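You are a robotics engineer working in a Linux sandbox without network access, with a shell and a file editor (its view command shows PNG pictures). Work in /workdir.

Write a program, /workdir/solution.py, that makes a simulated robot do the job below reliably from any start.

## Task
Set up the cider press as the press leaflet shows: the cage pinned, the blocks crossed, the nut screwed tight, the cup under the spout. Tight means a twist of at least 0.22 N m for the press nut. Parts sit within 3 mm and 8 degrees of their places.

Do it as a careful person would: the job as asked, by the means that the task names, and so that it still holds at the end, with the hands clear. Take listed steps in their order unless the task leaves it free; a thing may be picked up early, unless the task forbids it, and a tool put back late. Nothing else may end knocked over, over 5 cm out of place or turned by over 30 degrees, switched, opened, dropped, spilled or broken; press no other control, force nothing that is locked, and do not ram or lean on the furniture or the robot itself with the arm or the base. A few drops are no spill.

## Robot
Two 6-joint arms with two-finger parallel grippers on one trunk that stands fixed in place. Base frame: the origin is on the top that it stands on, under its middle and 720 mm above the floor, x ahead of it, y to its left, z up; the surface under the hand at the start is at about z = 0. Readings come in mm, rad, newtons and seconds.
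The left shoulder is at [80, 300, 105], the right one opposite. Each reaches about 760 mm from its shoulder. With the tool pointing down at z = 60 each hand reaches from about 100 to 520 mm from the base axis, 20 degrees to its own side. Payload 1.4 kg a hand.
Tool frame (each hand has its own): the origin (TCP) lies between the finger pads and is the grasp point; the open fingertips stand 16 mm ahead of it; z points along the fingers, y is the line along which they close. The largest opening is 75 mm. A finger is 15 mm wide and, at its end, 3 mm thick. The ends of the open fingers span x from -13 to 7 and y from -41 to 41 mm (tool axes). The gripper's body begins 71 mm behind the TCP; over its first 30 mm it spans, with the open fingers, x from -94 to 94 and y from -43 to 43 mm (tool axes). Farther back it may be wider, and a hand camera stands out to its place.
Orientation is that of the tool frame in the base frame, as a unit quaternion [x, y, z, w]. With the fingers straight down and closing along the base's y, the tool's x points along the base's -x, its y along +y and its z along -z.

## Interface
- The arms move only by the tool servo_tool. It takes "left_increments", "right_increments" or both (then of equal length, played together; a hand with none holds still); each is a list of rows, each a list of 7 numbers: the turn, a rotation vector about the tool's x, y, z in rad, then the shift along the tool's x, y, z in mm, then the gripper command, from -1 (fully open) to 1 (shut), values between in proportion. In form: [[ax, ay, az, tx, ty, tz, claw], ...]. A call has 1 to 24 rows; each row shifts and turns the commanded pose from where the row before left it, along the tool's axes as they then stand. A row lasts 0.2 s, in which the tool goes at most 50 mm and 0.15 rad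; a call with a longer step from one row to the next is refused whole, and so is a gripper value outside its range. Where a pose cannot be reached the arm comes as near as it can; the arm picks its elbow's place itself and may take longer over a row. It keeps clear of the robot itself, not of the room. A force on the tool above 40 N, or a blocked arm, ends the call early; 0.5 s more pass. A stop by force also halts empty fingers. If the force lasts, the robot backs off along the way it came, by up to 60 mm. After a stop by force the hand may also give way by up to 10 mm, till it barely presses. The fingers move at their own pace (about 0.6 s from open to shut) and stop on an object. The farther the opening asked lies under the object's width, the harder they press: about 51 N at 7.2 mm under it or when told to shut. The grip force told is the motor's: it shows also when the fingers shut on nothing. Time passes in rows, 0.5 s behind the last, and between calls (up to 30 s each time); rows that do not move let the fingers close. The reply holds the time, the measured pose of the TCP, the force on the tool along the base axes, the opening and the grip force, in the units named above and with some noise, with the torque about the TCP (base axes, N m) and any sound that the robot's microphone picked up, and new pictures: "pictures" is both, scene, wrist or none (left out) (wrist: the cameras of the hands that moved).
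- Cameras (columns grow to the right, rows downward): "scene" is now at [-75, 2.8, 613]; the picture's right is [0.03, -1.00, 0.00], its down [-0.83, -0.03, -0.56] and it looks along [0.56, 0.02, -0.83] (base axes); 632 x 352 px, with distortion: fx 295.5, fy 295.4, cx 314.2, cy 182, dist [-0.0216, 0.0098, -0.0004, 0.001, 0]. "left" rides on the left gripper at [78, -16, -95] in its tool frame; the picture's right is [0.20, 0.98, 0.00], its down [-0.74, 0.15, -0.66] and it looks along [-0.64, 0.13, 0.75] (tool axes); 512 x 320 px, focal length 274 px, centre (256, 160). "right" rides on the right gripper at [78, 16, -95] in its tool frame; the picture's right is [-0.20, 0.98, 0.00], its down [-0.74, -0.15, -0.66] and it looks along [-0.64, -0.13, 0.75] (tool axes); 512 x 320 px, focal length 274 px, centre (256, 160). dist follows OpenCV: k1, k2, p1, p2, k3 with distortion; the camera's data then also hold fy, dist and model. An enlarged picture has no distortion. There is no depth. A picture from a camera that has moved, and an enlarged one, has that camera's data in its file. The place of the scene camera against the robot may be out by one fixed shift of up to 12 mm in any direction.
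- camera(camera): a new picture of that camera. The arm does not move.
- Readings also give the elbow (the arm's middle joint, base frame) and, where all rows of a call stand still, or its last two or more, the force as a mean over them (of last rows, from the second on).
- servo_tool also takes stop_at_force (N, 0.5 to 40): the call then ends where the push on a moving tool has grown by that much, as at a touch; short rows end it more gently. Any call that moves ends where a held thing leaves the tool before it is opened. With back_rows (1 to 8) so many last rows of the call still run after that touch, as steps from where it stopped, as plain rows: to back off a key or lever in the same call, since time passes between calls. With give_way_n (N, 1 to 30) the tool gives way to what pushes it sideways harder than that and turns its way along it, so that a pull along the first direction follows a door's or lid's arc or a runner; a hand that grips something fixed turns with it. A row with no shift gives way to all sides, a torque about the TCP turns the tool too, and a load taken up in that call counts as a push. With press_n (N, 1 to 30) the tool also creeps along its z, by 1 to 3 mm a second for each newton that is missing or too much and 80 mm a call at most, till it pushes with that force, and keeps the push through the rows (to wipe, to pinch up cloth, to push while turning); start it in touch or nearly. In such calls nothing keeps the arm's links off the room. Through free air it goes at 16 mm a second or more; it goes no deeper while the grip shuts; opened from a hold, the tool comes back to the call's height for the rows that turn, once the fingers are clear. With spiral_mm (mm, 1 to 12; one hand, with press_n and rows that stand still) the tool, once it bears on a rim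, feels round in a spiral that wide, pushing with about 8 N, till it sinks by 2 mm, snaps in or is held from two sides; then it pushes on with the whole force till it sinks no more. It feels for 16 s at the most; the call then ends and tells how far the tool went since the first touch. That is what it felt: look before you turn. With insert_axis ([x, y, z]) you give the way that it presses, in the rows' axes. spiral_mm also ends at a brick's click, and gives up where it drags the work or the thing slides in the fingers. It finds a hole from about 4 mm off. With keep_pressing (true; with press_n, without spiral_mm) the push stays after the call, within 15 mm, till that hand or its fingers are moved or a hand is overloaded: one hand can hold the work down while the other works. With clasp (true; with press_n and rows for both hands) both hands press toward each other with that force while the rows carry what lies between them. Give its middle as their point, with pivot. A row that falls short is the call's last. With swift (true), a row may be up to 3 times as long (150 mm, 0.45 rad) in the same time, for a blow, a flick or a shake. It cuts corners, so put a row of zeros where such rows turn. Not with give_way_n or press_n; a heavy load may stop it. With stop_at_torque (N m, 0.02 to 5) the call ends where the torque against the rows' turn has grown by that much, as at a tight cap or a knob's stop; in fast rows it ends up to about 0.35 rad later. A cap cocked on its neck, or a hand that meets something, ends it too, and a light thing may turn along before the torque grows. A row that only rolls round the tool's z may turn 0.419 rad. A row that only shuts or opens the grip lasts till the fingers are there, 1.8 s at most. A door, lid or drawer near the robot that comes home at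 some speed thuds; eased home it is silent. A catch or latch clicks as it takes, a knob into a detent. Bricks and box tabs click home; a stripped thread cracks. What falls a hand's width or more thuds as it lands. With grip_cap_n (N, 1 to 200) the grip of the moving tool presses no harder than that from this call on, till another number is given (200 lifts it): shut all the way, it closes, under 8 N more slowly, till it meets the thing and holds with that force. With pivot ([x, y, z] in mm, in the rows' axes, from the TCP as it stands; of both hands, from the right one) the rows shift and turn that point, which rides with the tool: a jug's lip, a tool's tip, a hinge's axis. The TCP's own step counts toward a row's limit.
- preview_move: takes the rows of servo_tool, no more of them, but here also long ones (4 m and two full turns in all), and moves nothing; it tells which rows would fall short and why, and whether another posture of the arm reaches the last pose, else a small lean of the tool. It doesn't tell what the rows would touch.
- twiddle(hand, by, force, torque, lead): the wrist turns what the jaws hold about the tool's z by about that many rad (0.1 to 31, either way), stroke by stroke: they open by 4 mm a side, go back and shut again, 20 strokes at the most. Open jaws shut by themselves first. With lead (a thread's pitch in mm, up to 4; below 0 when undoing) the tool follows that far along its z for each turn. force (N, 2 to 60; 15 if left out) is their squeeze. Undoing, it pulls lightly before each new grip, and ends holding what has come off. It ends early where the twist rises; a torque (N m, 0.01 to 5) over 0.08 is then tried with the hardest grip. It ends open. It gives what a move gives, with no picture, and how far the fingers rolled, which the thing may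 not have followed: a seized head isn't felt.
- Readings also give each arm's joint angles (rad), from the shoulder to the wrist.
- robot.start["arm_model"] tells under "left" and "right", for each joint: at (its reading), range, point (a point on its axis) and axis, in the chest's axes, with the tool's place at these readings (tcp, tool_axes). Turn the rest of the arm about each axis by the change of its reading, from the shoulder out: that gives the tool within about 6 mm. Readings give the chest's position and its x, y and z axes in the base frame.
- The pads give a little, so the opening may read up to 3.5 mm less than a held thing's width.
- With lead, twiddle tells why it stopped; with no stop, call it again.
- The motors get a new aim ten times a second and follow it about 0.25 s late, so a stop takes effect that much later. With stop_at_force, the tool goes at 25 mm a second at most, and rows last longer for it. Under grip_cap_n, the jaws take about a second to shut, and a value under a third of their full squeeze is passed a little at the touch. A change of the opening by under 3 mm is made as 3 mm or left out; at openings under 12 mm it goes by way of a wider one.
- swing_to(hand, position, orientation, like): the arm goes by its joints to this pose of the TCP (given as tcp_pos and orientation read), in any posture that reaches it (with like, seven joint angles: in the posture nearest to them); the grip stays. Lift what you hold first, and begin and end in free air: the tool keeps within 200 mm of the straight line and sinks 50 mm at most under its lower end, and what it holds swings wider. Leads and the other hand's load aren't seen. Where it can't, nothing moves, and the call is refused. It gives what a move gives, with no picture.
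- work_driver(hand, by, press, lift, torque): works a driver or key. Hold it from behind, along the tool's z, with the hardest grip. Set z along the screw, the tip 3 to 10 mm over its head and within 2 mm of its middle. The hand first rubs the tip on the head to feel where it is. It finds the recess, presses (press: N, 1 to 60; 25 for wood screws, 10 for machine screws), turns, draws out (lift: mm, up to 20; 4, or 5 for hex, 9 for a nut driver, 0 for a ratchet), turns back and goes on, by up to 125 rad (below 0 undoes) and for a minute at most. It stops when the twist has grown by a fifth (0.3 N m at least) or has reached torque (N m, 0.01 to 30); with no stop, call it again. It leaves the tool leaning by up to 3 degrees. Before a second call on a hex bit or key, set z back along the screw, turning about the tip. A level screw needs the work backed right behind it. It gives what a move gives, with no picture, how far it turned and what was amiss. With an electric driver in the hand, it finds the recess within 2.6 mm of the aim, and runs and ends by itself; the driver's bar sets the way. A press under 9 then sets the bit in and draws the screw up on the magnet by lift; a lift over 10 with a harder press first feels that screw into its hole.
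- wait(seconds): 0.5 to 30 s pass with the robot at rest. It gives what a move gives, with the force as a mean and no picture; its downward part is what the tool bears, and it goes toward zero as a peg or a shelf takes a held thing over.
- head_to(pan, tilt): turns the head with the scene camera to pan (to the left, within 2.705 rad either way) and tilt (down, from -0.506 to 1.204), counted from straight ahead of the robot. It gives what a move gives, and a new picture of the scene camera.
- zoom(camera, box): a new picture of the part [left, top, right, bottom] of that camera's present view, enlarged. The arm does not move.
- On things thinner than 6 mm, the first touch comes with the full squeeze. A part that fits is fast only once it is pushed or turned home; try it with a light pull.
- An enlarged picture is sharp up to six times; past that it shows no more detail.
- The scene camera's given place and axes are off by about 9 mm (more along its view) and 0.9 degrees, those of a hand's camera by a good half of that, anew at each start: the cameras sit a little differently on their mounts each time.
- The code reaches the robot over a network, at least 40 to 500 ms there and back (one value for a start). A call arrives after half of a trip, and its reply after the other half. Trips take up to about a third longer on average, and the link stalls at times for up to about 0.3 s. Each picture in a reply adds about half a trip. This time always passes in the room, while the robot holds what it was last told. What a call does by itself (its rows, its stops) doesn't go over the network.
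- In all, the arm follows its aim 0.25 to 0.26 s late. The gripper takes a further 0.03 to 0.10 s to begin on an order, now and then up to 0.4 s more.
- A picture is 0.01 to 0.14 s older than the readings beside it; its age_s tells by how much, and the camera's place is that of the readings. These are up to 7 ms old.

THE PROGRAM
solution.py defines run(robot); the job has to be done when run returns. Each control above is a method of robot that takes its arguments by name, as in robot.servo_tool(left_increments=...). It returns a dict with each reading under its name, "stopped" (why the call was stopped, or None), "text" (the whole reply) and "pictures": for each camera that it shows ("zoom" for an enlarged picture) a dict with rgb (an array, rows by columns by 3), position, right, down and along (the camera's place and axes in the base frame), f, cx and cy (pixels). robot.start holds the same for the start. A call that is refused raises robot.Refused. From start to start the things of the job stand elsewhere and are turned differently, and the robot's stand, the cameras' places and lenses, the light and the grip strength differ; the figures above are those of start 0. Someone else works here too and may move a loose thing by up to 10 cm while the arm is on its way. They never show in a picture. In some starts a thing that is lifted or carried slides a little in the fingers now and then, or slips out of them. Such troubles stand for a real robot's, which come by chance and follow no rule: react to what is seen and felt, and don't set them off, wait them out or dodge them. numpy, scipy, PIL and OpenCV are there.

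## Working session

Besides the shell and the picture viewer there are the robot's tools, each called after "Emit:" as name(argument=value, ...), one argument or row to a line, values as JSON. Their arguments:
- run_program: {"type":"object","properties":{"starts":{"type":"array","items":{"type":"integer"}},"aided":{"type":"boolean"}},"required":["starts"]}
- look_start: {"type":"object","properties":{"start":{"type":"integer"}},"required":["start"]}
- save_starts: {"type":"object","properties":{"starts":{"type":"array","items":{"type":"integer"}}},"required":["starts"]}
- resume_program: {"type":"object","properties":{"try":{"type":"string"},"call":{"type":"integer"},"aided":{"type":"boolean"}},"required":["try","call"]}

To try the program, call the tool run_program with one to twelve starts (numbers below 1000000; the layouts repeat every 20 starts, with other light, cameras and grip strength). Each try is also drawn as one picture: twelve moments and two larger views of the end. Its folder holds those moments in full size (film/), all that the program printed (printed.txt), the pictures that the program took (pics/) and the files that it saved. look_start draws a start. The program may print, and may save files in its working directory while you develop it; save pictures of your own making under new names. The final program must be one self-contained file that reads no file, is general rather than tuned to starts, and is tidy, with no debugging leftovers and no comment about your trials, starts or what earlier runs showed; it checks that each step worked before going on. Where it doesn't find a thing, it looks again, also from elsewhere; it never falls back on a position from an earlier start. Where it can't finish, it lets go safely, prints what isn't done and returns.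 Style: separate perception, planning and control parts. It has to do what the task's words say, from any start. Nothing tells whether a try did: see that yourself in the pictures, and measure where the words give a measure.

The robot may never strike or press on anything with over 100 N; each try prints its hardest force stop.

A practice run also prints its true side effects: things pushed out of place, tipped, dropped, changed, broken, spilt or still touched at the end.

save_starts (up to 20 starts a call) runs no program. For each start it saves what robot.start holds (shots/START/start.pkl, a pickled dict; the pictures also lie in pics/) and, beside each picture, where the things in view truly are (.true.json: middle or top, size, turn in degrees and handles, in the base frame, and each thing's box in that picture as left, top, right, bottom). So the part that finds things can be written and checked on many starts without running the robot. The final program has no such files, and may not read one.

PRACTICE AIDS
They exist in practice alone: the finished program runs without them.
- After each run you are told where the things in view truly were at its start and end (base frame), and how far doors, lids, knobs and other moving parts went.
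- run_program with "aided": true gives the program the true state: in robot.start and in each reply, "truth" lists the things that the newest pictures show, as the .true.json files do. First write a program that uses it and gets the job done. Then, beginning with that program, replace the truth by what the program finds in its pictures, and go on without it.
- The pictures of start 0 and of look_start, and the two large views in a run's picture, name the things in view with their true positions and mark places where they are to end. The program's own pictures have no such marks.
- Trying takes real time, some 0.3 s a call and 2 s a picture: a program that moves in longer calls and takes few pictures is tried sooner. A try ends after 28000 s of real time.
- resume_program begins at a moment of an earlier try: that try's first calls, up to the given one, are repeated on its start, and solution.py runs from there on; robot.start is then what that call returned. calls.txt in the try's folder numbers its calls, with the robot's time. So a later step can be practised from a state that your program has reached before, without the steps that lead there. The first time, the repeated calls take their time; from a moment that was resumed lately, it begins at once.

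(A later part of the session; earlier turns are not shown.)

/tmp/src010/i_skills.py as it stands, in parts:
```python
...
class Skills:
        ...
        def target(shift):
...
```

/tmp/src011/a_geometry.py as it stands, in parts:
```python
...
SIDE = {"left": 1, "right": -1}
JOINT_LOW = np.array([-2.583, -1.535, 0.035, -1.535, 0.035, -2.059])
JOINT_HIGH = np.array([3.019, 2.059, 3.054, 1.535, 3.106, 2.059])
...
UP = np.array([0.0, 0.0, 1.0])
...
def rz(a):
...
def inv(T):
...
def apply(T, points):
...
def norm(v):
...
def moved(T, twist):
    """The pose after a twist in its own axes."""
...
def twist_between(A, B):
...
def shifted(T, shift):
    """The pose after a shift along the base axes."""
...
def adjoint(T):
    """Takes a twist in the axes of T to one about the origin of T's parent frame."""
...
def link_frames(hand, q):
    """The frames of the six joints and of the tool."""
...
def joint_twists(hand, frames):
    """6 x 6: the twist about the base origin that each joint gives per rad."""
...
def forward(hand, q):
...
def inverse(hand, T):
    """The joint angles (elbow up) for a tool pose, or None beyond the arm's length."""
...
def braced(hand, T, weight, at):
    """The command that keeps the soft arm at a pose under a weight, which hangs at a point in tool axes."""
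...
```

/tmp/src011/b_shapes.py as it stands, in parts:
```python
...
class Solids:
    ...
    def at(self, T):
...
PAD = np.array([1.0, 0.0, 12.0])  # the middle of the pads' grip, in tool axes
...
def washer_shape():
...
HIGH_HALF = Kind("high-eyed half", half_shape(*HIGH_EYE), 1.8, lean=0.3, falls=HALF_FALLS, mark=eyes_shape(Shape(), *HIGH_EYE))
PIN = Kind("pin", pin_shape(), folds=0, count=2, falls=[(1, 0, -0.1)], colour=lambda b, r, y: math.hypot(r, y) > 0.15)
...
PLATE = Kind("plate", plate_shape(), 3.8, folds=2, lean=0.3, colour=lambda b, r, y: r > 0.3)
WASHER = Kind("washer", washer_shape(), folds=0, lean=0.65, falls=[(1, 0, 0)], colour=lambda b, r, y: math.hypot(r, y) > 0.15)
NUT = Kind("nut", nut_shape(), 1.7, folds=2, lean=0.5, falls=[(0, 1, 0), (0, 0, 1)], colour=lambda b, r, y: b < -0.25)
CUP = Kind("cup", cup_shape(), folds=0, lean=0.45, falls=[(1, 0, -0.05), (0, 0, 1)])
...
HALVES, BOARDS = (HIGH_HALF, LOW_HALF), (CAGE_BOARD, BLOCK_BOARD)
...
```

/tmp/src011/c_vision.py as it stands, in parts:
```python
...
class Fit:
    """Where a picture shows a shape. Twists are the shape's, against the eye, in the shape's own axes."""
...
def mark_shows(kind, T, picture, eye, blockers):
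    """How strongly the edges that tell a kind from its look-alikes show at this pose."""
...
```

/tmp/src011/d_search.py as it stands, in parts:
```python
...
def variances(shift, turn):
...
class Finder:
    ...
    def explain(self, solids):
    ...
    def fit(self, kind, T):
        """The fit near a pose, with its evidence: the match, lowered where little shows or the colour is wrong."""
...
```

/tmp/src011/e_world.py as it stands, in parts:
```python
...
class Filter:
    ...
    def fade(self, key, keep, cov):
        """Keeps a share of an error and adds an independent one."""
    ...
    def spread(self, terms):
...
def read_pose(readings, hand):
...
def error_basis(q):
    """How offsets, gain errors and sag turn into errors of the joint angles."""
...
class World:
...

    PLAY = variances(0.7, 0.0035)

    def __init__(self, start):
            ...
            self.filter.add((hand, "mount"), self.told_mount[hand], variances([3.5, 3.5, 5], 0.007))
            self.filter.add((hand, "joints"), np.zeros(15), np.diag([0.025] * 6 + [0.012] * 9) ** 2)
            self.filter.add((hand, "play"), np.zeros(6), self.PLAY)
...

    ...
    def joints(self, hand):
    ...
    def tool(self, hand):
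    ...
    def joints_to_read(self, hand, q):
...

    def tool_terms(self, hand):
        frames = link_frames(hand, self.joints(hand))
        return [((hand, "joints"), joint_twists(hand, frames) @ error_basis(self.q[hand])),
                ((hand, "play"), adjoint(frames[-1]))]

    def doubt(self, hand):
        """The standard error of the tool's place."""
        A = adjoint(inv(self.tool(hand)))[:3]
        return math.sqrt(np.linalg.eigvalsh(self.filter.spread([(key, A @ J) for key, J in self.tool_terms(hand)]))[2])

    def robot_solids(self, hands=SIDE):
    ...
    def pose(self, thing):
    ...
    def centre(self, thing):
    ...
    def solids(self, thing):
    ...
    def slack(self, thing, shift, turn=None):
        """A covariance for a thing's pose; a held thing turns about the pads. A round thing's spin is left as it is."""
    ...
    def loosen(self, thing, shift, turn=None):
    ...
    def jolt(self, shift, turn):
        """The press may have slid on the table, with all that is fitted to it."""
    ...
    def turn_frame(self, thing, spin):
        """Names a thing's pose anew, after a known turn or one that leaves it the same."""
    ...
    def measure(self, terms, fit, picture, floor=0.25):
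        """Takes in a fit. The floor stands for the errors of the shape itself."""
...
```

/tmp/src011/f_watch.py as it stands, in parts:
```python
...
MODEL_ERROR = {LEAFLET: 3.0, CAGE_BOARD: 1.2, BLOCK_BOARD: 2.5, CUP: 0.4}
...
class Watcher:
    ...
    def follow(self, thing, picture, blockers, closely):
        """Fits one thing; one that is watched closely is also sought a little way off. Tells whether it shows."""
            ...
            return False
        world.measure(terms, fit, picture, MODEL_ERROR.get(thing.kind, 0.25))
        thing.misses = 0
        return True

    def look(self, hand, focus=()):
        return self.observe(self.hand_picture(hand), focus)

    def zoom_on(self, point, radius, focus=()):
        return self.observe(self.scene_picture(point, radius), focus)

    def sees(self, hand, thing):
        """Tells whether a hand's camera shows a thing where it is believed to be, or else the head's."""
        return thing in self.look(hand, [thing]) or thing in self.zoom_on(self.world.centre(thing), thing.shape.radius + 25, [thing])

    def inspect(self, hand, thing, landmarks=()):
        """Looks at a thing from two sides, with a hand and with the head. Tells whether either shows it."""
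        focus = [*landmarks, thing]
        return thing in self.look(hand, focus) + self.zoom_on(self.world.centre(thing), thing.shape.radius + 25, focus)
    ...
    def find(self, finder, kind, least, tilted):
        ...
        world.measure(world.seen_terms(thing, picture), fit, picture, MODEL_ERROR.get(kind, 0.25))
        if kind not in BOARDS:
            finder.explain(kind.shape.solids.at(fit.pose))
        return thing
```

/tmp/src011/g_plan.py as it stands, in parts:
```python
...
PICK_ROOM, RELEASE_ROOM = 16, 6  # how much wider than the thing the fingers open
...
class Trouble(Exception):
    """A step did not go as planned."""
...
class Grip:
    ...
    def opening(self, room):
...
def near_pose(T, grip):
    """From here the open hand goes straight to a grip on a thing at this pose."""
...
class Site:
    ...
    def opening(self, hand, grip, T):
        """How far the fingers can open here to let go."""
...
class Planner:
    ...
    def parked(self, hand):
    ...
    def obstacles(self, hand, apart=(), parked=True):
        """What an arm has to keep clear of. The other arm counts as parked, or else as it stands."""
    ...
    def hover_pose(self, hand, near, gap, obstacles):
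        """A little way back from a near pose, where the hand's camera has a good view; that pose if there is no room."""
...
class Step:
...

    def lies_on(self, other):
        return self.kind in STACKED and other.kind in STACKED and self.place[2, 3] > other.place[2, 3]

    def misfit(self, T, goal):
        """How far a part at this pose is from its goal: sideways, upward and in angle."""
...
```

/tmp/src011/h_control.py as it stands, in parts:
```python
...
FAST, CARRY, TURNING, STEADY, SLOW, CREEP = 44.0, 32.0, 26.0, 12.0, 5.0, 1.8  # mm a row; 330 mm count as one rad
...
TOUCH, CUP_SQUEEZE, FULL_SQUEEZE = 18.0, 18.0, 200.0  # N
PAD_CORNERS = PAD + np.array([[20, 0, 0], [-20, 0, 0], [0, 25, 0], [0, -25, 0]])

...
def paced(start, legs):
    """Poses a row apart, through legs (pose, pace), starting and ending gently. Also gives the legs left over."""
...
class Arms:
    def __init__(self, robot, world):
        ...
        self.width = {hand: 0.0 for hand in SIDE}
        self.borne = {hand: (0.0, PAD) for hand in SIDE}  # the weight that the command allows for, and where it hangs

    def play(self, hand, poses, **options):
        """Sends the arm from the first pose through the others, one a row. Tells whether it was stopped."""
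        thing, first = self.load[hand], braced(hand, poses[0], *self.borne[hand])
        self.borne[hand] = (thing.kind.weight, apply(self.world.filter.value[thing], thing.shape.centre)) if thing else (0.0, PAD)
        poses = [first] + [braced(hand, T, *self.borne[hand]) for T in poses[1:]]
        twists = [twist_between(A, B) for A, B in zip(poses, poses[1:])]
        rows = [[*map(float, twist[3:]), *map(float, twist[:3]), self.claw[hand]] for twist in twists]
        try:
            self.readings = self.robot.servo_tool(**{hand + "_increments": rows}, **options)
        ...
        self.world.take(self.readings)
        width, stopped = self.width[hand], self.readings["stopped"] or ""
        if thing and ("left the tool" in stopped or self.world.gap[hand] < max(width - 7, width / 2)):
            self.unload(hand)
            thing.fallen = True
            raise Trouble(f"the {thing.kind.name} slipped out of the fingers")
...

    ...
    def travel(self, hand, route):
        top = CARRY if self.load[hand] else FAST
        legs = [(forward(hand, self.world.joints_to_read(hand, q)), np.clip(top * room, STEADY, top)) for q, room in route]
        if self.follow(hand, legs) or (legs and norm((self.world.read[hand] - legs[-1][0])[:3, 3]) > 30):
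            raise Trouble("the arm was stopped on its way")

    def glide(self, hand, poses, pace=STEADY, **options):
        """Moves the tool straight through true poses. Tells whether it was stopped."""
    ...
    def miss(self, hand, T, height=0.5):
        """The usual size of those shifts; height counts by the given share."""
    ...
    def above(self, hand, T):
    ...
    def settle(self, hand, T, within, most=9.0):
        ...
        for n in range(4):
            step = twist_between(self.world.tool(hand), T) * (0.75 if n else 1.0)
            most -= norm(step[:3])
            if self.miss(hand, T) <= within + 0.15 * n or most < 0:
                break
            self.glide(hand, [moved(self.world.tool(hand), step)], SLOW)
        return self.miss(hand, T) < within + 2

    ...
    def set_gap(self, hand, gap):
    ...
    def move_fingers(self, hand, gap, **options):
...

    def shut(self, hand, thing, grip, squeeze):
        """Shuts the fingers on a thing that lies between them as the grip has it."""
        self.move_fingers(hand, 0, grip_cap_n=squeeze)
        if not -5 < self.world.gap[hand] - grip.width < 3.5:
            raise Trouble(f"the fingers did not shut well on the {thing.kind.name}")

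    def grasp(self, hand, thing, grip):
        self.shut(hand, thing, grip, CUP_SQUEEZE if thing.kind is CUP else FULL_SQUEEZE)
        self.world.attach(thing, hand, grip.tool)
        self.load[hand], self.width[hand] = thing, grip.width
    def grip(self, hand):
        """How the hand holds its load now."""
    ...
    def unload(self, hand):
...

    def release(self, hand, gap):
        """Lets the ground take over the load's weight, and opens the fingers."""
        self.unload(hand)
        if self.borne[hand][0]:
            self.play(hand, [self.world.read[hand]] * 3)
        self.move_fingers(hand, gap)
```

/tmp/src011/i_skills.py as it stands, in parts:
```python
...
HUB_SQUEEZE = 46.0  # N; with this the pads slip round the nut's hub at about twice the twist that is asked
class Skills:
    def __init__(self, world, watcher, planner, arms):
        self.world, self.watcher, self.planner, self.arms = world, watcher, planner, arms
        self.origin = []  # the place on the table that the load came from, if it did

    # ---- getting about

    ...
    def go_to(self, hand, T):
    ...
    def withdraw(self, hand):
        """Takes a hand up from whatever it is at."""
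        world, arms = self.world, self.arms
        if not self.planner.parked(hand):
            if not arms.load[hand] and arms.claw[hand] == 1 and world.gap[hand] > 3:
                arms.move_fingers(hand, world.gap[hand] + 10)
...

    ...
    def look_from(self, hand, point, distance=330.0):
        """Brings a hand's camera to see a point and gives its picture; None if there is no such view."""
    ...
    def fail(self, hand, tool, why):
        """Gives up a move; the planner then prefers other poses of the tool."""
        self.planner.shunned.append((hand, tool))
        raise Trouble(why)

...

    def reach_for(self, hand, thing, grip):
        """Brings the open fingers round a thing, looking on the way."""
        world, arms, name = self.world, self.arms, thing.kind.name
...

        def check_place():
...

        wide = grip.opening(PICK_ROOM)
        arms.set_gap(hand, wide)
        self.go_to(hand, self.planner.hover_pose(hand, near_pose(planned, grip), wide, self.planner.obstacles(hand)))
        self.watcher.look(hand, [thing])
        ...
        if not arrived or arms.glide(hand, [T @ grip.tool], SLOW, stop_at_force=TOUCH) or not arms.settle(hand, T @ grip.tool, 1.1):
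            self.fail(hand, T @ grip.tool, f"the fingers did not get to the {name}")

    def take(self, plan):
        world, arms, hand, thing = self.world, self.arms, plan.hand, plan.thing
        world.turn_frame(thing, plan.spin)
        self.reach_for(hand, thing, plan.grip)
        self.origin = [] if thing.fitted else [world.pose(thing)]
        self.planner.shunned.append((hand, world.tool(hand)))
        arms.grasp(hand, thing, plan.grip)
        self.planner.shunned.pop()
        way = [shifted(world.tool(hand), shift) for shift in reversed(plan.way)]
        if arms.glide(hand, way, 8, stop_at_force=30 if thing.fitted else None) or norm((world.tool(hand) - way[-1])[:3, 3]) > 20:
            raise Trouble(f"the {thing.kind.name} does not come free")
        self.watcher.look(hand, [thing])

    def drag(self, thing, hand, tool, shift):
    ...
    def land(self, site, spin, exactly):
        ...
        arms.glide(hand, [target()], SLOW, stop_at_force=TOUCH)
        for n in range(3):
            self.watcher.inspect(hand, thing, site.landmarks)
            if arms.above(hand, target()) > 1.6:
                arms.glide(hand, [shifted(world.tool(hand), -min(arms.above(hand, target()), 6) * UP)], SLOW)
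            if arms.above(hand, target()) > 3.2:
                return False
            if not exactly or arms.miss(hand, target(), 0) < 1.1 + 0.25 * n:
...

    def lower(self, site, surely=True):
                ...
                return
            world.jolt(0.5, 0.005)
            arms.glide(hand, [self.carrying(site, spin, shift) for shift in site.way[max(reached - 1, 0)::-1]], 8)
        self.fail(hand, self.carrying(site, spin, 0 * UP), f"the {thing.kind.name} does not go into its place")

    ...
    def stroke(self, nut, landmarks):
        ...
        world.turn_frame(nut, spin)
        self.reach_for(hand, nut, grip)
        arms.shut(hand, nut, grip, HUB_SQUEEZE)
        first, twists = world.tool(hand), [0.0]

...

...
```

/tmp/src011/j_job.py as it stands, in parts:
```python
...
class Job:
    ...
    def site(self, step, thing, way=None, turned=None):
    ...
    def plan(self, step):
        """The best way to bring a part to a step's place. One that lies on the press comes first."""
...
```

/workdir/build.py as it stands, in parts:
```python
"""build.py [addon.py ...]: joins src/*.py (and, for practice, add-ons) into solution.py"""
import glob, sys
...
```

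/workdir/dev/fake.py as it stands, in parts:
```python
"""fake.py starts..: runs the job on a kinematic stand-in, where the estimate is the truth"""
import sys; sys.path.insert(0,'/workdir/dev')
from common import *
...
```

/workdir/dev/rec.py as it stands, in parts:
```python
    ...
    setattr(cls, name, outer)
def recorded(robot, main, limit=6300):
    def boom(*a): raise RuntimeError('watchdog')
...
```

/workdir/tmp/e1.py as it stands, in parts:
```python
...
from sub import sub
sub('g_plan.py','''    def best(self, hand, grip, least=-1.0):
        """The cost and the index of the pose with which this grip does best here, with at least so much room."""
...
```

```bash
cd /workdir && cat > tmp/ed.py <<'E'
import sys; sys.path.insert(0,'/workdir/dev')
from sub import sub
# ---- control
sub('h_control.py','''PAD_CORNERS =''','''MOST_STRAIN = 13.0  # mm; friction alone holds the tool back by less
PAD_CORNERS =''')
sub('h_control.py','''  # the weight that the command allows for, and where it hangs

    def play(self, hand, poses, **options):
        """Sends the arm from the first pose through the others, one a row. Tells whether it was stopped."""
        thing, first = self.load[hand], braced(hand, poses[0], *self.borne[hand])
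        self.borne[hand] = (thing.kind.weight, apply(self.world.filter.value[thing], thing.shape.centre)) if thing else (0.0, PAD)
        poses = [first]''','''  # the weight that the command allows for, and where it hangs
        self.aim = dict(world.read)  # where the tool would be if nothing had held it back since it went through free air

    def play(self, hand, poses, bear=True, **options):
        """Sends the arm from the first pose through the others, one a row. Tells whether it was stopped."""
        thing, first = self.load[hand], braced(hand, poses[0], *self.borne[hand])
        middle = apply(self.world.filter.value[thing], thing.shape.centre) if thing else PAD
        self.borne[hand] = (thing.kind.weight if thing and bear else 0.0, middle)
        self.aim[hand] = self.aim[hand] @ inv(poses[0]) @ poses[-1]
        poses = [first]''')
sub('h_control.py','''        width, stopped = self.width[hand], self.readings["stopped"] or ""
''','''        width, stopped = self.width[hand], self.readings["stopped"] or ""
        if stopped:
            self.aim[hand] = self.world.read[hand]
''')
sub('h_control.py','''        top = CARRY if self.load[hand] else FAST
        legs = [(forward(hand, self.world.joints_to_read(hand, q)), np.clip(top * room, STEADY, top)) for q, room in route]
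        if self.follow(hand, legs) or (legs and norm((self.world.read[hand] - legs[-1][0])[:3, 3]) > 30):
            raise Trouble("the arm was stopped on its way")
''','''        top, world = CARRY if self.load[hand] else FAST, self.world
        legs = [(forward(hand, world.joints_to_read(hand, q).clip(JOINT_LOW + 0.04, JOINT_HIGH - 0.04)),
                 np.clip(top * room, STEADY, top)) for q, room in route]
        stopped = self.follow(hand, legs)
        self.aim[hand] = world.read[hand]
        if stopped or (legs and norm((world.read[hand] - legs[-1][0])[:3, 3]) > 30):
            raise Trouble("the arm was stopped on its way")

    def strain(self, hand):
        """How far the tool is held back, sideways or downward."""
        return norm(np.minimum((self.aim[hand] - self.world.read[hand])[:3, 3], [np.inf, np.inf, 0]))

    def relax(self, hand):
        """Takes back what the arm presses against something."""
        if self.strain(hand) > MOST_STRAIN / 2:
            self.play(hand, paced(self.aim[hand], [(self.world.read[hand], STEADY)])[0] + [self.world.read[hand]])
            self.aim[hand] = self.world.read[hand]
''')
sub('h_control.py','''            step = twist_between(self.world.tool(hand), T) * (0.75 if n else 1.0)
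            most -= norm(step[:3])
            if self.miss(hand, T) <= within + 0.15 * n or most < 0:
                break
            self.glide(hand, [moved(self.world.tool(hand), step)], SLOW)
''','''            tool = self.world.tool(hand)
            better = moved(tool, twist_between(tool, T) * (0.75 if n else 1.0))
            most -= norm(np.minimum((better - tool)[:3, 3], [np.inf, np.inf, 0]))
            if self.miss(hand, T) <= within + 0.15 * n or most < 0 or self.strain(hand) > MOST_STRAIN:
                break
            self.glide(hand, [better], SLOW)
''')
sub('h_control.py','''    def release(self, hand, gap):
        """Lets the ground take over the load's weight, and opens the fingers."""
        self.unload(hand)
        if self.borne[hand][0]:
            self.play(hand, [self.world.read[hand]] * 3)
        self.move_fingers(hand, gap)''','''    def hand_over(self, hand):
        """Lets the ground take over the load's weight."""
        if self.borne[hand][0]:
            self.play(hand, [self.world.read[hand]] * 3, bear=False)

    def release(self, hand, gap):
        self.hand_over(hand)
        self.unload(hand)
        self.move_fingers(hand, gap)''')
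sub('b_shapes.py','washer_shape(), folds=0, lean=0.65, falls=[(1, 0, 0)], colour=lambda b, r, y: math.hypot(r, y) > 0.15)','washer_shape(), 0.6, folds=0, lean=0.65, falls=[(1, 0, 0)],\n              colour=lambda b, r, y: math.hypot(r, y) > 0.15)')
# ---- world
sub('e_world.py','''    def tool_terms(self, hand):
        frames = link_frames(hand, self.joints(hand))
        return [((hand, "joints"), joint_twists(hand, frames) @ error_basis(self.q[hand])),
                ((hand, "play"), adjoint(frames[-1]))]

    def doubt(self, hand):
        """The standard error of the tool's place."""
        A = adjoint(inv(self.tool(hand)))[:3]
        return math.sqrt(np.linalg.eigvalsh(self.filter.spread([(key, A @ J) for key, J in self.tool_terms(hand)]))[2])
''','''    def tool_terms(self, hand, q=None):
        q = self.joints(hand) if q is None else q
        frames = link_frames(hand, q)
        return [((hand, "joints"), joint_twists(hand, frames) @ error_basis(q)), ((hand, "play"), adjoint(frames[-1]))]

    def doubt(self, hand, q=None):
        """The standard error of the tool's place, now or in another posture."""
        A = adjoint(inv(self.tool(hand) if q is None else forward(hand, q)))[:3]
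        return math.sqrt(np.linalg.eigvalsh(self.filter.spread([(key, A @ J) for key, J in self.tool_terms(hand, q)]))[2])

    def distrust(self, hand):
        """Takes in that an arm may not be where it is believed to be."""
        self.filter.fade((hand, "joints"), 1.0, 0.15 * self.JOINT_ERRORS)
''')
sub('e_world.py','''    PLAY = variances(0.7, 0.0035)
''','''    PLAY, JOINT_ERRORS = variances(0.7, 0.0035), np.diag([0.025] * 6 + [0.012] * 9) ** 2
''')
sub('e_world.py','np.zeros(15), np.diag([0.025] * 6 + [0.012] * 9) ** 2)','np.zeros(15), self.JOINT_ERRORS)')
# ---- watcher
sub('f_watch.py','''        world.measure(terms, fit, picture, MODEL_ERROR.get(thing.kind, 0.25))
        thing.misses = 0
        return True
''','''        world.measure(terms, fit, picture, MODEL_ERROR.get(thing.kind, 0.25))
        thing.misses = 0
        if closely and share > 0.65:
            self.count_staves(thing, picture, blockers)
        return True

    def count_staves(self, thing, picture, blockers):
        """A cage half looks much the same when it is turned by a stave; its eyes tell which is right."""
        if thing.kind in HALVES and picture.camera == "scene":
            world, T, eye = self.world, self.world.pose(thing), self.world.eye(picture)
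            fits = [Fit(thing.shape, T @ pose(R=rz(n * np.pi / 9)), picture, eye, world.slack(thing, 1.5), blockers, shifts=False)
                    for n in (0, 1, -1)]
            scores = [fit.match + 0.2 * mark_shows(thing.kind, fit.pose, picture, eye, blockers) for fit in fits]
            if max(scores) > scores[0] + 0.05:
                world.turn_frame(thing, inv(T) @ fits[np.argmax(scores)].pose)
                world.loosen(thing, 1.5)
''')
sub('f_watch.py','''        if kind not in BOARDS:
            finder.explain(kind.shape.solids.at(fit.pose))''','''        self.count_staves(thing, picture, finder.blockers)
        if kind not in BOARDS:
            finder.explain(kind.shape.solids.at(finder.eye @ inv(world.eye(picture)) @ world.pose(thing)))''')
sub('f_watch.py','''        """Tells whether a hand's camera shows a thing where it is believed to be, or else the head's."""
        return thing in self.look(hand, [thing]) or thing in self.zoom_on(self.world.centre(thing), thing.shape.radius + 25, [thing])
''','''        """Tells whether a hand's camera shows a thing where it is believed to be. If the arm's place is well known,
        the head's camera may stand in."""
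        return thing in self.look(hand, [thing]) or (
            self.world.doubt(hand) < 2.5 and thing in self.zoom_on(self.world.centre(thing), thing.shape.radius + 25, [thing]))
''')
# ---- plan
sub('g_plan.py','''    def lies_on(self, other):
        return''','''    def lies_on(self, other):
        if other.kind in HALVES:
            return self.kind in (HIGH_HALF, PIN) and self is not other
        return''')
E
python3 tmp/ed.py; cat dev/sub.py; sed -n 1,200p dev/fake.py
```

```text
def sub(f,a,b,n=1):
    f='/workdir/src/'+f; s=open(f).read(); assert s.count(a)>=1,(f,a[:80]); assert n==0 or s.count(a)==1,('many',f,a[:80]); open(f,'w').write(s.replace(a,b))
"""fake.py starts..: runs the job on a kinematic stand-in, where the estimate is the truth"""
import sys; sys.path.insert(0,'/workdir/dev')
from common import *
load_src('z', globals())
np.set_printoptions(precision=2, suppress=True, linewidth=170)
BY={k.name:k for k in KINDS}
class Refused(Exception): pass
class Fake:
    Refused=Refused
    def __init__(s,sid):
        s.start=pickle.load(open(f'/workdir/shots/{sid}/start.pkl','rb')); s.T={h:read_pose(s.start,h) for h in SIDE}; s.gap={h:75. for h in SIDE}; s.clock=0; s.width=0; s.calls=0; s.pics=0; s.torque=lambda:0
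    def servo_tool(s,left_increments=None,right_increments=None,**kw):
        for h,rows in (('left',left_increments),('right',right_increments)):
            if not rows: continue
            assert 1<=len(rows)<=24,len(rows)
            for r in rows:
                assert norm(r[:3])<=0.15 and norm(r[3:6])<=50,r
                s.T[h]=moved(s.T[h],np.array(r[3:6]+r[:3])); q=inverse(h,s.T[h]); assert joint_room(q)>-0.01,(h,q)
                s.gap[h]=max(37.5*(1-r[6]),s.width if r[6]==1 else 0)
            s.clock+=0.2*len(rows)
        s.clock+=0.65; s.calls+=1; out={'stopped':None,'clock':s.clock}
        for h in SIDE:
            T=s.T[h]
            for _ in range(4): T=T@inv(braced(h,T,*s.J.arms.borne[h]))@s.T[h]
            out.update({h+'_tcp_pos':T[:3,3],h+'_orientation':Rotation.from_matrix(T[:3,:3]).as_quat(),h+'_finger_gap':s.gap[h],h+'_joint angles':np.insert(inverse(h,T),2,0),h+'_wrist_torque':[0,0,s.torque()],h+'_ft_force':[0,0,0]})
        return out
def seat(W,t):
    pts=apply(W.pose(t),t.shape.skin); W.filter.value[t]=shifted(W.pose(t),-UP*(pts[:,2]-W.ground(pts).clip(max=17 if t.kind is PLATE else 10)).min())
def setup(sid,log=None):
    R=Fake(sid); J=R.J=Job(R); W=J.world; V=J.watcher; log=[] if log is None else log
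    for n,T in pickle.load(open(f'/workdir/tmp/L{sid}.pkl','rb')): W.add(BY[n],T)
    for t in W.things:
        if t.kind in PARTS: seat(W,t)
    V.unseen=V.unseen[:0]
    def pic(*a): R.pics+=1; R.clock+=0.5; return True
    def observe(p,focus=(),most=0): W.filter.cov*=0.3; return list(focus)
    V.survey=V.search_fall=V.aim_head=V.hand_picture=V.scene_picture=V.table_picture=V.find_turn=pic; V.calibrate=lambda p:0; V.observe=observe
    g=J.arms.shut
    def shut(hand,thing,grip,sq): R.width=grip.width; g(hand,thing,grip,sq)
    J.arms.shut=shut; u=J.arms.set_gap
    def set_gap(hand,gap):
        if gap: R.width=0
        u(hand,gap)
    J.arms.set_gap=set_gap; tk=J.skills.take
    def take(p):
        if p.spot is not None or p.cost>2.5: log.append('%s:%s%.1f%s'%(p.thing.kind.name[:4],p.hand[0],p.cost,'' if p.spot is None else ' via'))
        tk(p)
    J.skills.take=take; st=J.planner.stroke; si=J.planner.stir
    def stroke(n): r=st(n); log.append('%s%.0f'%(r[0][0],np.degrees(r[3]))); return r
    def stir(n): r=si(n); log.append('stir %s%.2f'%(r[0][0],math.acos(-r[1][2,2]))); return r
    J.planner.stroke,J.planner.stir=stroke,stir; vw=J.planner.view
    def view(h,p,d=330.): q=vw(h,p,d); log.append('v'+h[0]+'-'*(q is None)); return q
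    J.planner.view=view
    R.torque=lambda: 0.8*any(t.turns and W.pose(t)[2,3]<W.pose(J.press())[2,3]+NUT_SEAT for t in W.things)
    return R,J
if __name__=='__main__':
    MOST_TROUBLES=3
    for sid in map(int,sys.argv[1:]):
        log=[]; R,J=setup(sid,log); t=time.process_time(); J.run(); print(sid,'clock %.0f calls %d pics %d cpu %.0f'%(R.clock,R.calls,R.pics,time.process_time()-t),' '.join(log),flush=True)
```

```bash
cd /workdir && cat > tmp/ed.py <<'E'
import sys; sys.path.insert(0,'/workdir/dev')
from sub import sub
sub('h_control.py','''        if self.strain(hand) > MOST_STRAIN / 2:
            self.play(hand, paced(self.aim[hand], [(self.world.read[hand], STEADY)])[0] + [self.world.read[hand]])
''','''        if self.strain(hand) > MOST_STRAIN / 2:
            self.play(hand, [self.aim[hand]] + paced(self.aim[hand], [(self.world.read[hand], STEADY)])[0])
''')
E
python3 tmp/ed.py; cat > tmp/q8.py <<'E'
import sys; exec(open('/workdir/dev/show.py').read().split("if __name__")[0])
BY['washer'].weight=0
for run in sys.argv[1:]:
    LOG,EV=load(run); C={h:read_pose(LOG[0][2],h) for h in SIDE}; ops=[e for e in EV if e['tag']=='op']; tags=[e for e in EV if e['tag'][0]=='>']; out={}
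    k=0;t=0
    for i,(n,kw,r) in enumerate(LOG):
        while k+1<len(ops) and ops[k+1]['call']<i: k+=1
        while t+1<len(tags) and tags[t+1]['call']<i: t+=1
        for h in SIDE:
            if h+'_increments' in kw and 'refused' not in r:
                R=np.array(kw[h+'_increments']); T=read_pose(r,h); held=[x for x in ops[k]['after'] if x[2]==h]
                B=braced(h,T,BY[held[0][0]].weight,apply(inv(ops[k]['tools'][h])@held[0][1],BY[held[0][0]].shape.centre)) if held else T
                for row in R: C[h]=moved(C[h],np.hstack([row[3:6],row[:3]]))
                if r['stopped'] or np.linalg.norm(R[:,3:6],axis=1).sum()>90 and tags[t]['tag'] not in('>stir',) and 'stop_at_torque' not in kw or np.linalg.norm(R[:,3:6],axis=1).max()>13: C[h]=B
                s=norm(np.minimum((C[h]-B)[:3,3],[99,99,0]))
                if s>9: key=(tags[t]['tag'],held[0][0][:4] if held else ''); out.setdefault(key,[]).append((round(s),i))
    print(run,'; '.join('%s %s n%d max %s'%(*k,len(x),max(x)) for k,x in out.items()))
E
python3 tmp/q8.py 011_start{20,21,25,26,30,38} 010_start{22,27,28,29,33}
```

```text
011_start20 >withdraw  n1 max (11, 21); >lower high n15 max (97, 167); >withdraw high n2 max (57, 168); >take low- n1 max (12, 264); >lower low- n1 max (11, 276)
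011_start21 >stir  n4 max (12, 624)
011_start25 >stir  n4 max (12, 675)
011_start26 >stir  n2 max (11, 548); >take  n1 max (23, 680); >withdraw  n1 max (16, 681)
011_start30 >stir  n3 max (13, 586)
011_start38 >drag  n1 max (14, 544); >take  n6 max (19, 554); >take plat n1 max (17, 555); >stir  n1 max (13, 665); >stroke  n1 max (12, 703)
010_start22 
010_start27 >stir  n4 max (12, 613)
010_start28 >take  n1 max (32, 488); >withdraw  n1 max (39, 490)
010_start29 >stir  n8 max (14, 702)
010_start33 >lower lid n2 max (13, 286); >lower bloc n1 max (9, 446); >lower wash n2 max (11, 660); >let_go  n1 max (11, 661); >stir  n5 max (12, 707); >lower cup n5 max (21, 872); >withdraw cup n1 max (17, 874)
```

```bash
cd /workdir && python3 dev/show.py 011_start30 578 592 | cut -c1-130; cat > tmp/ed.py <<'E'
import sys; sys.path.insert(0,'/workdir/dev')
from sub import sub
sub('i_skills.py','''        self.origin = []  # the place on the table that the load came from, if it did
''','''        self.origin = []  # the place on the table that the load came from, if it did
        self.source = (np.eye(4), False)  # the tool's pose when it took the load; whether that was a part of the press
''')
sub('i_skills.py','''        """Takes a hand up from whatever it is at."""
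        world, arms = self.world, self.arms
        if not self.planner.parked(hand):
            if not arms.load[hand] and''','''        """Takes a hand up from whatever it is at. A load that has hardly left its place stays there."""
        world, arms, thing = self.world, self.arms, self.arms.load[hand]
        if not self.planner.parked(hand):
            arms.relax(hand)
            if thing and arms.miss(hand, self.source[0], 1) < 9:
                arms.glide(hand, self.source[:1], SLOW)
                arms.release(hand, arms.width[hand] + RELEASE_ROOM)
                thing.fitted = self.source[1]
            elif not thing and''')
sub('i_skills.py','''        """Gives up a move; the planner then prefers other poses of the tool."""
        self.planner.shunned.append((hand, tool))
''','''        """Gives up a move. The planner then prefers other poses of the tool, and the arm's place is checked anew."""
        self.planner.shunned.append((hand, tool))
        self.world.distrust(hand)
''')
sub('i_skills.py','''        wide = grip.opening(PICK_ROOM)
        arms.set_gap(hand, wide)
''','''        if world.doubt(hand, inverse(hand, planned @ grip.tool)) > 4:
            if picture := self.look_from(hand, world.centre(thing), 260):
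                self.watcher.observe(picture, [thing], most=8)
                check_place()
        wide = grip.opening(PICK_ROOM)
        arms.set_gap(hand, wide)
''')
sub('i_skills.py','''        self.go_to(hand, self.planner.hover_pose(hand, near_pose(planned, grip), wide, self.planner.obstacles(hand)))''',
'''        self.go_to(hand, self.planner.hover_pose(hand, near_pose(world.pose(thing), grip), wide, self.planner.obstacles(hand)))''')
sub('i_skills.py','''            self.fail(hand, T @ grip.tool, f"the fingers did not get to the {name}")

    def take(self, plan):
        world, arms, hand, thing = self.world, self.arms, plan.hand, plan.thing
        world.turn_frame(thing, plan.spin)
        self.reach_for(hand, thing, plan.grip)
        self.origin = [] if thing.fitted else [world.pose(thing)]
        self.planner.shunned.append((hand, world.tool(hand)))
        arms.grasp(hand, thing, plan.grip)
        self.planner.shunned.pop()
        way = [shifted(world.tool(hand), shift) for shift in reversed(plan.way)]
        if arms.glide(hand, way, 8, stop_at_force=30 if thing.fitted else None) or norm((world.tool(hand) - way[-1])[:3, 3]) > 20:
            raise Trouble(f"the {thing.kind.name} does not come free")
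''','''            self.fail(hand, T @ grip.tool, f"the fingers did not get to the {name}")
        if not arms.shut(hand, grip, squeeze):
            self.fail(hand, T @ grip.tool, f"the fingers did not shut well on the {name}")

    def take(self, plan):
        world, arms, hand, thing = self.world, self.arms, plan.hand, plan.thing
        fitted = thing.fitted
        world.turn_frame(thing, plan.spin)
        self.grasp(hand, thing, plan.grip, CUP_SQUEEZE if thing.kind is CUP else FULL_SQUEEZE)
        self.origin, self.source = [] if fitted else [world.pose(thing)], (world.tool(hand), fitted)
        arms.take_load(hand, thing, plan.grip)
        way = [shifted(world.tool(hand), shift) for shift in reversed(plan.way)]
        if arms.glide(hand, way, 8, stop_at_force=30 if fitted else None) or norm((world.tool(hand) - way[-1])[:3, 3]) > 20:
            raise Trouble(f"the {thing.kind.name} does not come free")
''')
sub('i_skills.py','''    def reach_for(self, hand, thing, grip):
        """Brings the open fingers round a thing, looking on the way."""''','''    def grasp(self, hand, thing, grip, squeeze):
        """Brings the open fingers round a thing, looking on the way, and shuts them."""''')
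sub('i_skills.py','''        self.reach_for(hand, nut, grip)
        arms.shut(hand, nut, grip, HUB_SQUEEZE)
''','''        self.grasp(hand, nut, grip, HUB_SQUEEZE)
''')
sub('h_control.py','''    def shut(self, hand, thing, grip, squeeze):
        """Shuts the fingers on a thing that lies between them as the grip has it."""
        self.move_fingers(hand, 0, grip_cap_n=squeeze)
        if not -5 < self.world.gap[hand] - grip.width < 3.5:
            raise Trouble(f"the fingers did not shut well on the {thing.kind.name}")

    def grasp(self, hand, thing, grip):
        self.shut(hand, thing, grip, CUP_SQUEEZE if thing.kind is CUP else FULL_SQUEEZE)
        self.world''','''    def shut(self, hand, grip, squeeze):
        """Shuts the fingers. Tells whether they stop as far apart as the grip has it."""
        self.move_fingers(hand, 0, grip_cap_n=squeeze)
        return -5 < self.world.gap[hand] - grip.width < 3.5

    def take_load(self, hand, thing, grip):
        self.world''')
sub('i_skills.py','''        for n in range(3):
            self.watcher.inspect(hand, thing, site.landmarks)
            if arms.above(hand, target()) > 1.6:
                arms.glide(hand, [shifted(world.tool(hand), -min(arms.above(hand, target()), 6) * UP)], SLOW)
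''','''        for n in range(3):
            arms.hand_over(hand)
            self.watcher.inspect(hand, thing, site.landmarks)
            if arms.above(hand, target()) > 1.6:
                arms.glide(hand, [shifted(world.tool(hand), -min(arms.above(hand, target()), 6) * UP)], SLOW, bear=False)
''')
sub('i_skills.py','''            world.jolt(0.5, 0.005)
            arms.glide(''','''            world.jolt(0.5, 0.005)
            arms.relax(hand)
            arms.glide(''')
E
python3 tmp/ed.py; sed -i 's/def shut(hand,thing,grip,sq): R.width=grip.width; g(hand,thing,grip,sq)/def shut(hand,grip,sq): R.width=grip.width; return g(hand,grip,sq)/' dev/fake.py; sed -i 's/limit=6300/limit=9500/' dev/rec.py
```

```text
578 t849 r n10 d62.4 (313.5 -138.8 280.0) F(0 0 -2) g0.0 
579 camera 
580 zoom  pres? (-4.6 -0.2 0.9) nut (-4.1 0.0 1.3) t2/0 pres (-4.6 -0.0 0.9) nut (-4.1 0.3 1.3) t2/0
 580>stir nut
581 t852 r n3 d49.3 (281.5 -123.6 245.8) F(2 -0 2) g0.0 
582 camera 
583 zoom  pres? (-4.6 -0.0 0.9) nut (-4.5 0.3 1.7) t2/0 pres (-4.6 0.0 0.9) nut (-4.5 0.4 1.7) t2/0
584 t856 r n9 d27.6 (282.4 -121.7 219.3) F(1 0 1) g0.0 stop_at_f=18.0   
585 t861 r n22 d33.9 (260.7 -146.9 217.8) F(-1 -1 -0) g0.0 
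586 t866 r n22 d33.4 (271.9 -174.2 219.2) F(2 -1 1) g0.0 
587 t871 r n18 d63.6 (310.3 -136.5 215.5) F(-1 -1 -2) g0.0 
588 t874 r n11 d65.2 (296.3 -143.9 277.2) F(-0 -1 -0) g0.0 
589 camera 
590 zoom  pres? (-4.6 0.0 0.9) nut (-4.5 0.2 0.9) t2/0 pres (-4.5 0.1 0.9) nut (-4.4 0.4 1.1) t2/0 
 590>stroke nut
591 t876 r n2 d38.7 (267.6 -169.7 274.4) F(3 0 4) g46.8 
592 camera nut (-4.1 0.2 0.9) t2/0
```

```bash
cd /workdir && export OMP_NUM_THREADS=1 OPENBLAS_NUM_THREADS=1; (timeout 560 python3 dev/fake.py 0 2 > tmp/a.txt 2>&1 & timeout 560 python3 dev/fake.py 12 14 > tmp/b.txt 2>&1; wait); cat tmp/a.txt tmp/b.txt | cut -c1-300
```

```text
The press is set up.
0 clock 866 calls 293 pics 283 cpu 23 vl vl vr vr lid:r2.3 via bloc:r2.9 stir r0.45 stir r0.45 r60 l103 r77 l103 r77 l103 r77 cup:l4.9 via cup:l3.2
The press is set up.
2 clock 898 calls 313 pics 302 cpu 34 vl vl vr vr low-:l2.5 via high:l2.5 via lid:r2.6 bloc:r2.9 bloc:r3.5 via bloc:r2.8 vr- stir r0.45 stir r0.45 r69 l60 r103 l60 r103 l60 r103 r52
The press is set up.
12 clock 954 calls 333 pics 315 cpu 50 vl vl vr vr high:l2.5 via lid:r2.2 via bloc:r3.5 bloc:r3.5 via bloc:r4.5 via plat:r3.1 via stir r0.45 stir r0.45 r69 l60 r103 l60 r103 l60 r103 r43
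The press is set up.
14 clock 936 calls 324 pics 312 cpu 38 vl vl vr vr high:l2.5 via bloc:r3.6 via bloc:r3.5 via bloc:r3.3 via vr stir r0.45 stir r0.45 r69 l60 r103 l60 r103 l60 r103 r43 cup:l2.6
```

```bash
cd /workdir && export OMP_NUM_THREADS=1 OPENBLAS_NUM_THREADS=1 && python3 build.py dev/rec.py && wc -l solution.py src/*.py && cat dev/rec.py && python3 -c "import ast;ast.parse(open('solution.py').read())"
```

```text
2896 lines
  2896 solution.py
   180 src/a_geometry.py
   433 src/b_shapes.py
   254 src/c_vision.py
   190 src/d_search.py
   273 src/e_world.py
   234 src/f_watch.py
   499 src/g_plan.py
   162 src/h_control.py
   299 src/i_skills.py
   294 src/j_job.py
  5714 total
# ---- practice add-on: watchdog + recorder
import signal, pickle, time, traceback
LOG = []; EVENTS = []; STATE = {'calls': 0, 'job': None, 'depth': 0}
class Recorder:
    def __init__(self, robot):
        self.robot, self.start, self.Refused = robot, robot.start, robot.Refused
        LOG.append(('start', {}, self.strip(robot.start)))
    def strip(self, r):
        e = {k: v for k, v in r.items() if k not in ('pictures', 'text')}
        e['pictures'] = {c: {k: v for k, v in p.items() if k != 'rgb'} for c, p in r.get('pictures', {}).items()}
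        if r.get('stopped') or any(w in r.get('text', '') for w in ('sound', 'heard', 'microphone')): e['text'] = r.get('text')
        return e
    def __getattr__(self, name):
        def call(**kw):
            STATE['calls'] += 1
            try: r = getattr(self.robot, name)(**kw)
            except self.Refused as e:
                LOG.append((name, kw, {'refused': str(e)})); raise
            LOG.append((name, kw, self.strip(r))); return r
        return call
def snapshot():
    w = STATE['job'].world
    return [(t.kind.name, w.pose(t), t.hand, t.lost, t.fitted, t.turns, t.fallen) for t in w.things]
def note(tag, **data):
    EVENTS.append(dict(tag=tag, call=STATE['calls'], **data))
def label_of(a):
    out = []
    for x in a:
        x = getattr(x, 'thing', x)
        out.append(x if isinstance(x, str) else str(getattr(x, 'name', None) or getattr(getattr(x, 'kind', None), 'name', '')))
    return ' '.join(filter(None, out))
def traced(cls, name):
    inner = getattr(cls, name)
    def outer(self, *a, **k):
        t = time.process_time(); label = label_of(a)
        if a and isinstance(a[0], Transfer): label += ' %s %.1f%s' % (a[0].hand, a[0].cost, ' via' * (a[0].spot is not None))
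        note('>' + name, label=label)
        try: return inner(self, *a, **k)
        except Trouble as e: note('!' + name, label=str(e)); raise
        finally: note('<' + name, label=label, cpu=time.process_time() - t)
    setattr(cls, name, outer)
def pack(x):
    w = STATE['job'].world
    if isinstance(x, Thing): return {'thing': w.things.index(x) if x in w.things else None}
    if isinstance(x, Picture): return {'picture': x.camera}
    return type(x)(map(pack, x)) if isinstance(x, (list, tuple)) else x
def logged(cls, name):
    inner = getattr(cls, name)
    def outer(self, *a, **k):
        top = not STATE['depth'] and STATE['job']
        if top: e = dict(tag='op', op=name, args=pack(a), kw=k, before=snapshot(), fallen=[x.name for x in STATE['job'].watcher.fallen])
        STATE['depth'] += 1
        try: r = inner(self, *a, **k)
        finally: STATE['depth'] -= 1
        if top:
            w = STATE['job'].world
            EVENTS.append(dict(e, call=STATE['calls'], after=snapshot(), result=pack(r), tools={h: w.tool(h) for h in SIDE}, joints={h: w.filter.value[h, 'joints'].copy() for h in SIDE},
                               eye=next((w.eye(x) for x in a if isinstance(x, Picture)), w.eye(Picture(self.scene, 'scene')) if name == 'survey' else None)))
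        return r
    setattr(cls, name, outer)
def recorded(robot, main, limit=9500):
    def boom(*a): raise RuntimeError('watchdog')
    signal.signal(signal.SIGALRM, boom); signal.alarm(limit)
    for name in ('begin', 'do', 'recover', 'look_for', 'look_again', 'screw', 'adjust', 'review', 'make_room', 'leave'): traced(Job, name)
    for name in ('take', 'lower', 'land', 'let_go', 'drag', 'stir', 'stroke', 'set_down', 'withdraw'): traced(Skills, name)
    for name in ('observe', 'calibrate', 'survey', 'search', 'find_turn'): logged(Watcher, name)
    for name in ('turn_frame', 'attach', 'detach', 'jolt', 'loosen', 'seat'): logged(World, name)
    try:
        STATE['job'] = job = Job(Recorder(robot)); main(job)
    except Exception: print(traceback.format_exc()[-700:])
    signal.alarm(0)
    pickle.dump((LOG, EVENTS), open('log.pkl', 'wb'))
def start_id(robot):
    return {295.5: 0, 276.4: 1, 238.8: 2, 282.9: 3, 229.6: 4, 272.0: 5, 234.1: 6, 251.2: 7, 238.6: 8, 248.5: 9, 271.7: 10, 229.5: 11, 240.0: 12, 230.0: 13, 253.5: 14, 244.6: 15, 296.8: 16, 221.0: 17, 282.1: 18, 275.8: 19}.get(round(robot.start['pictures']['scene']['f'], 1), -1)
def run(robot):
    recorded(robot, lambda job: job.run())
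```

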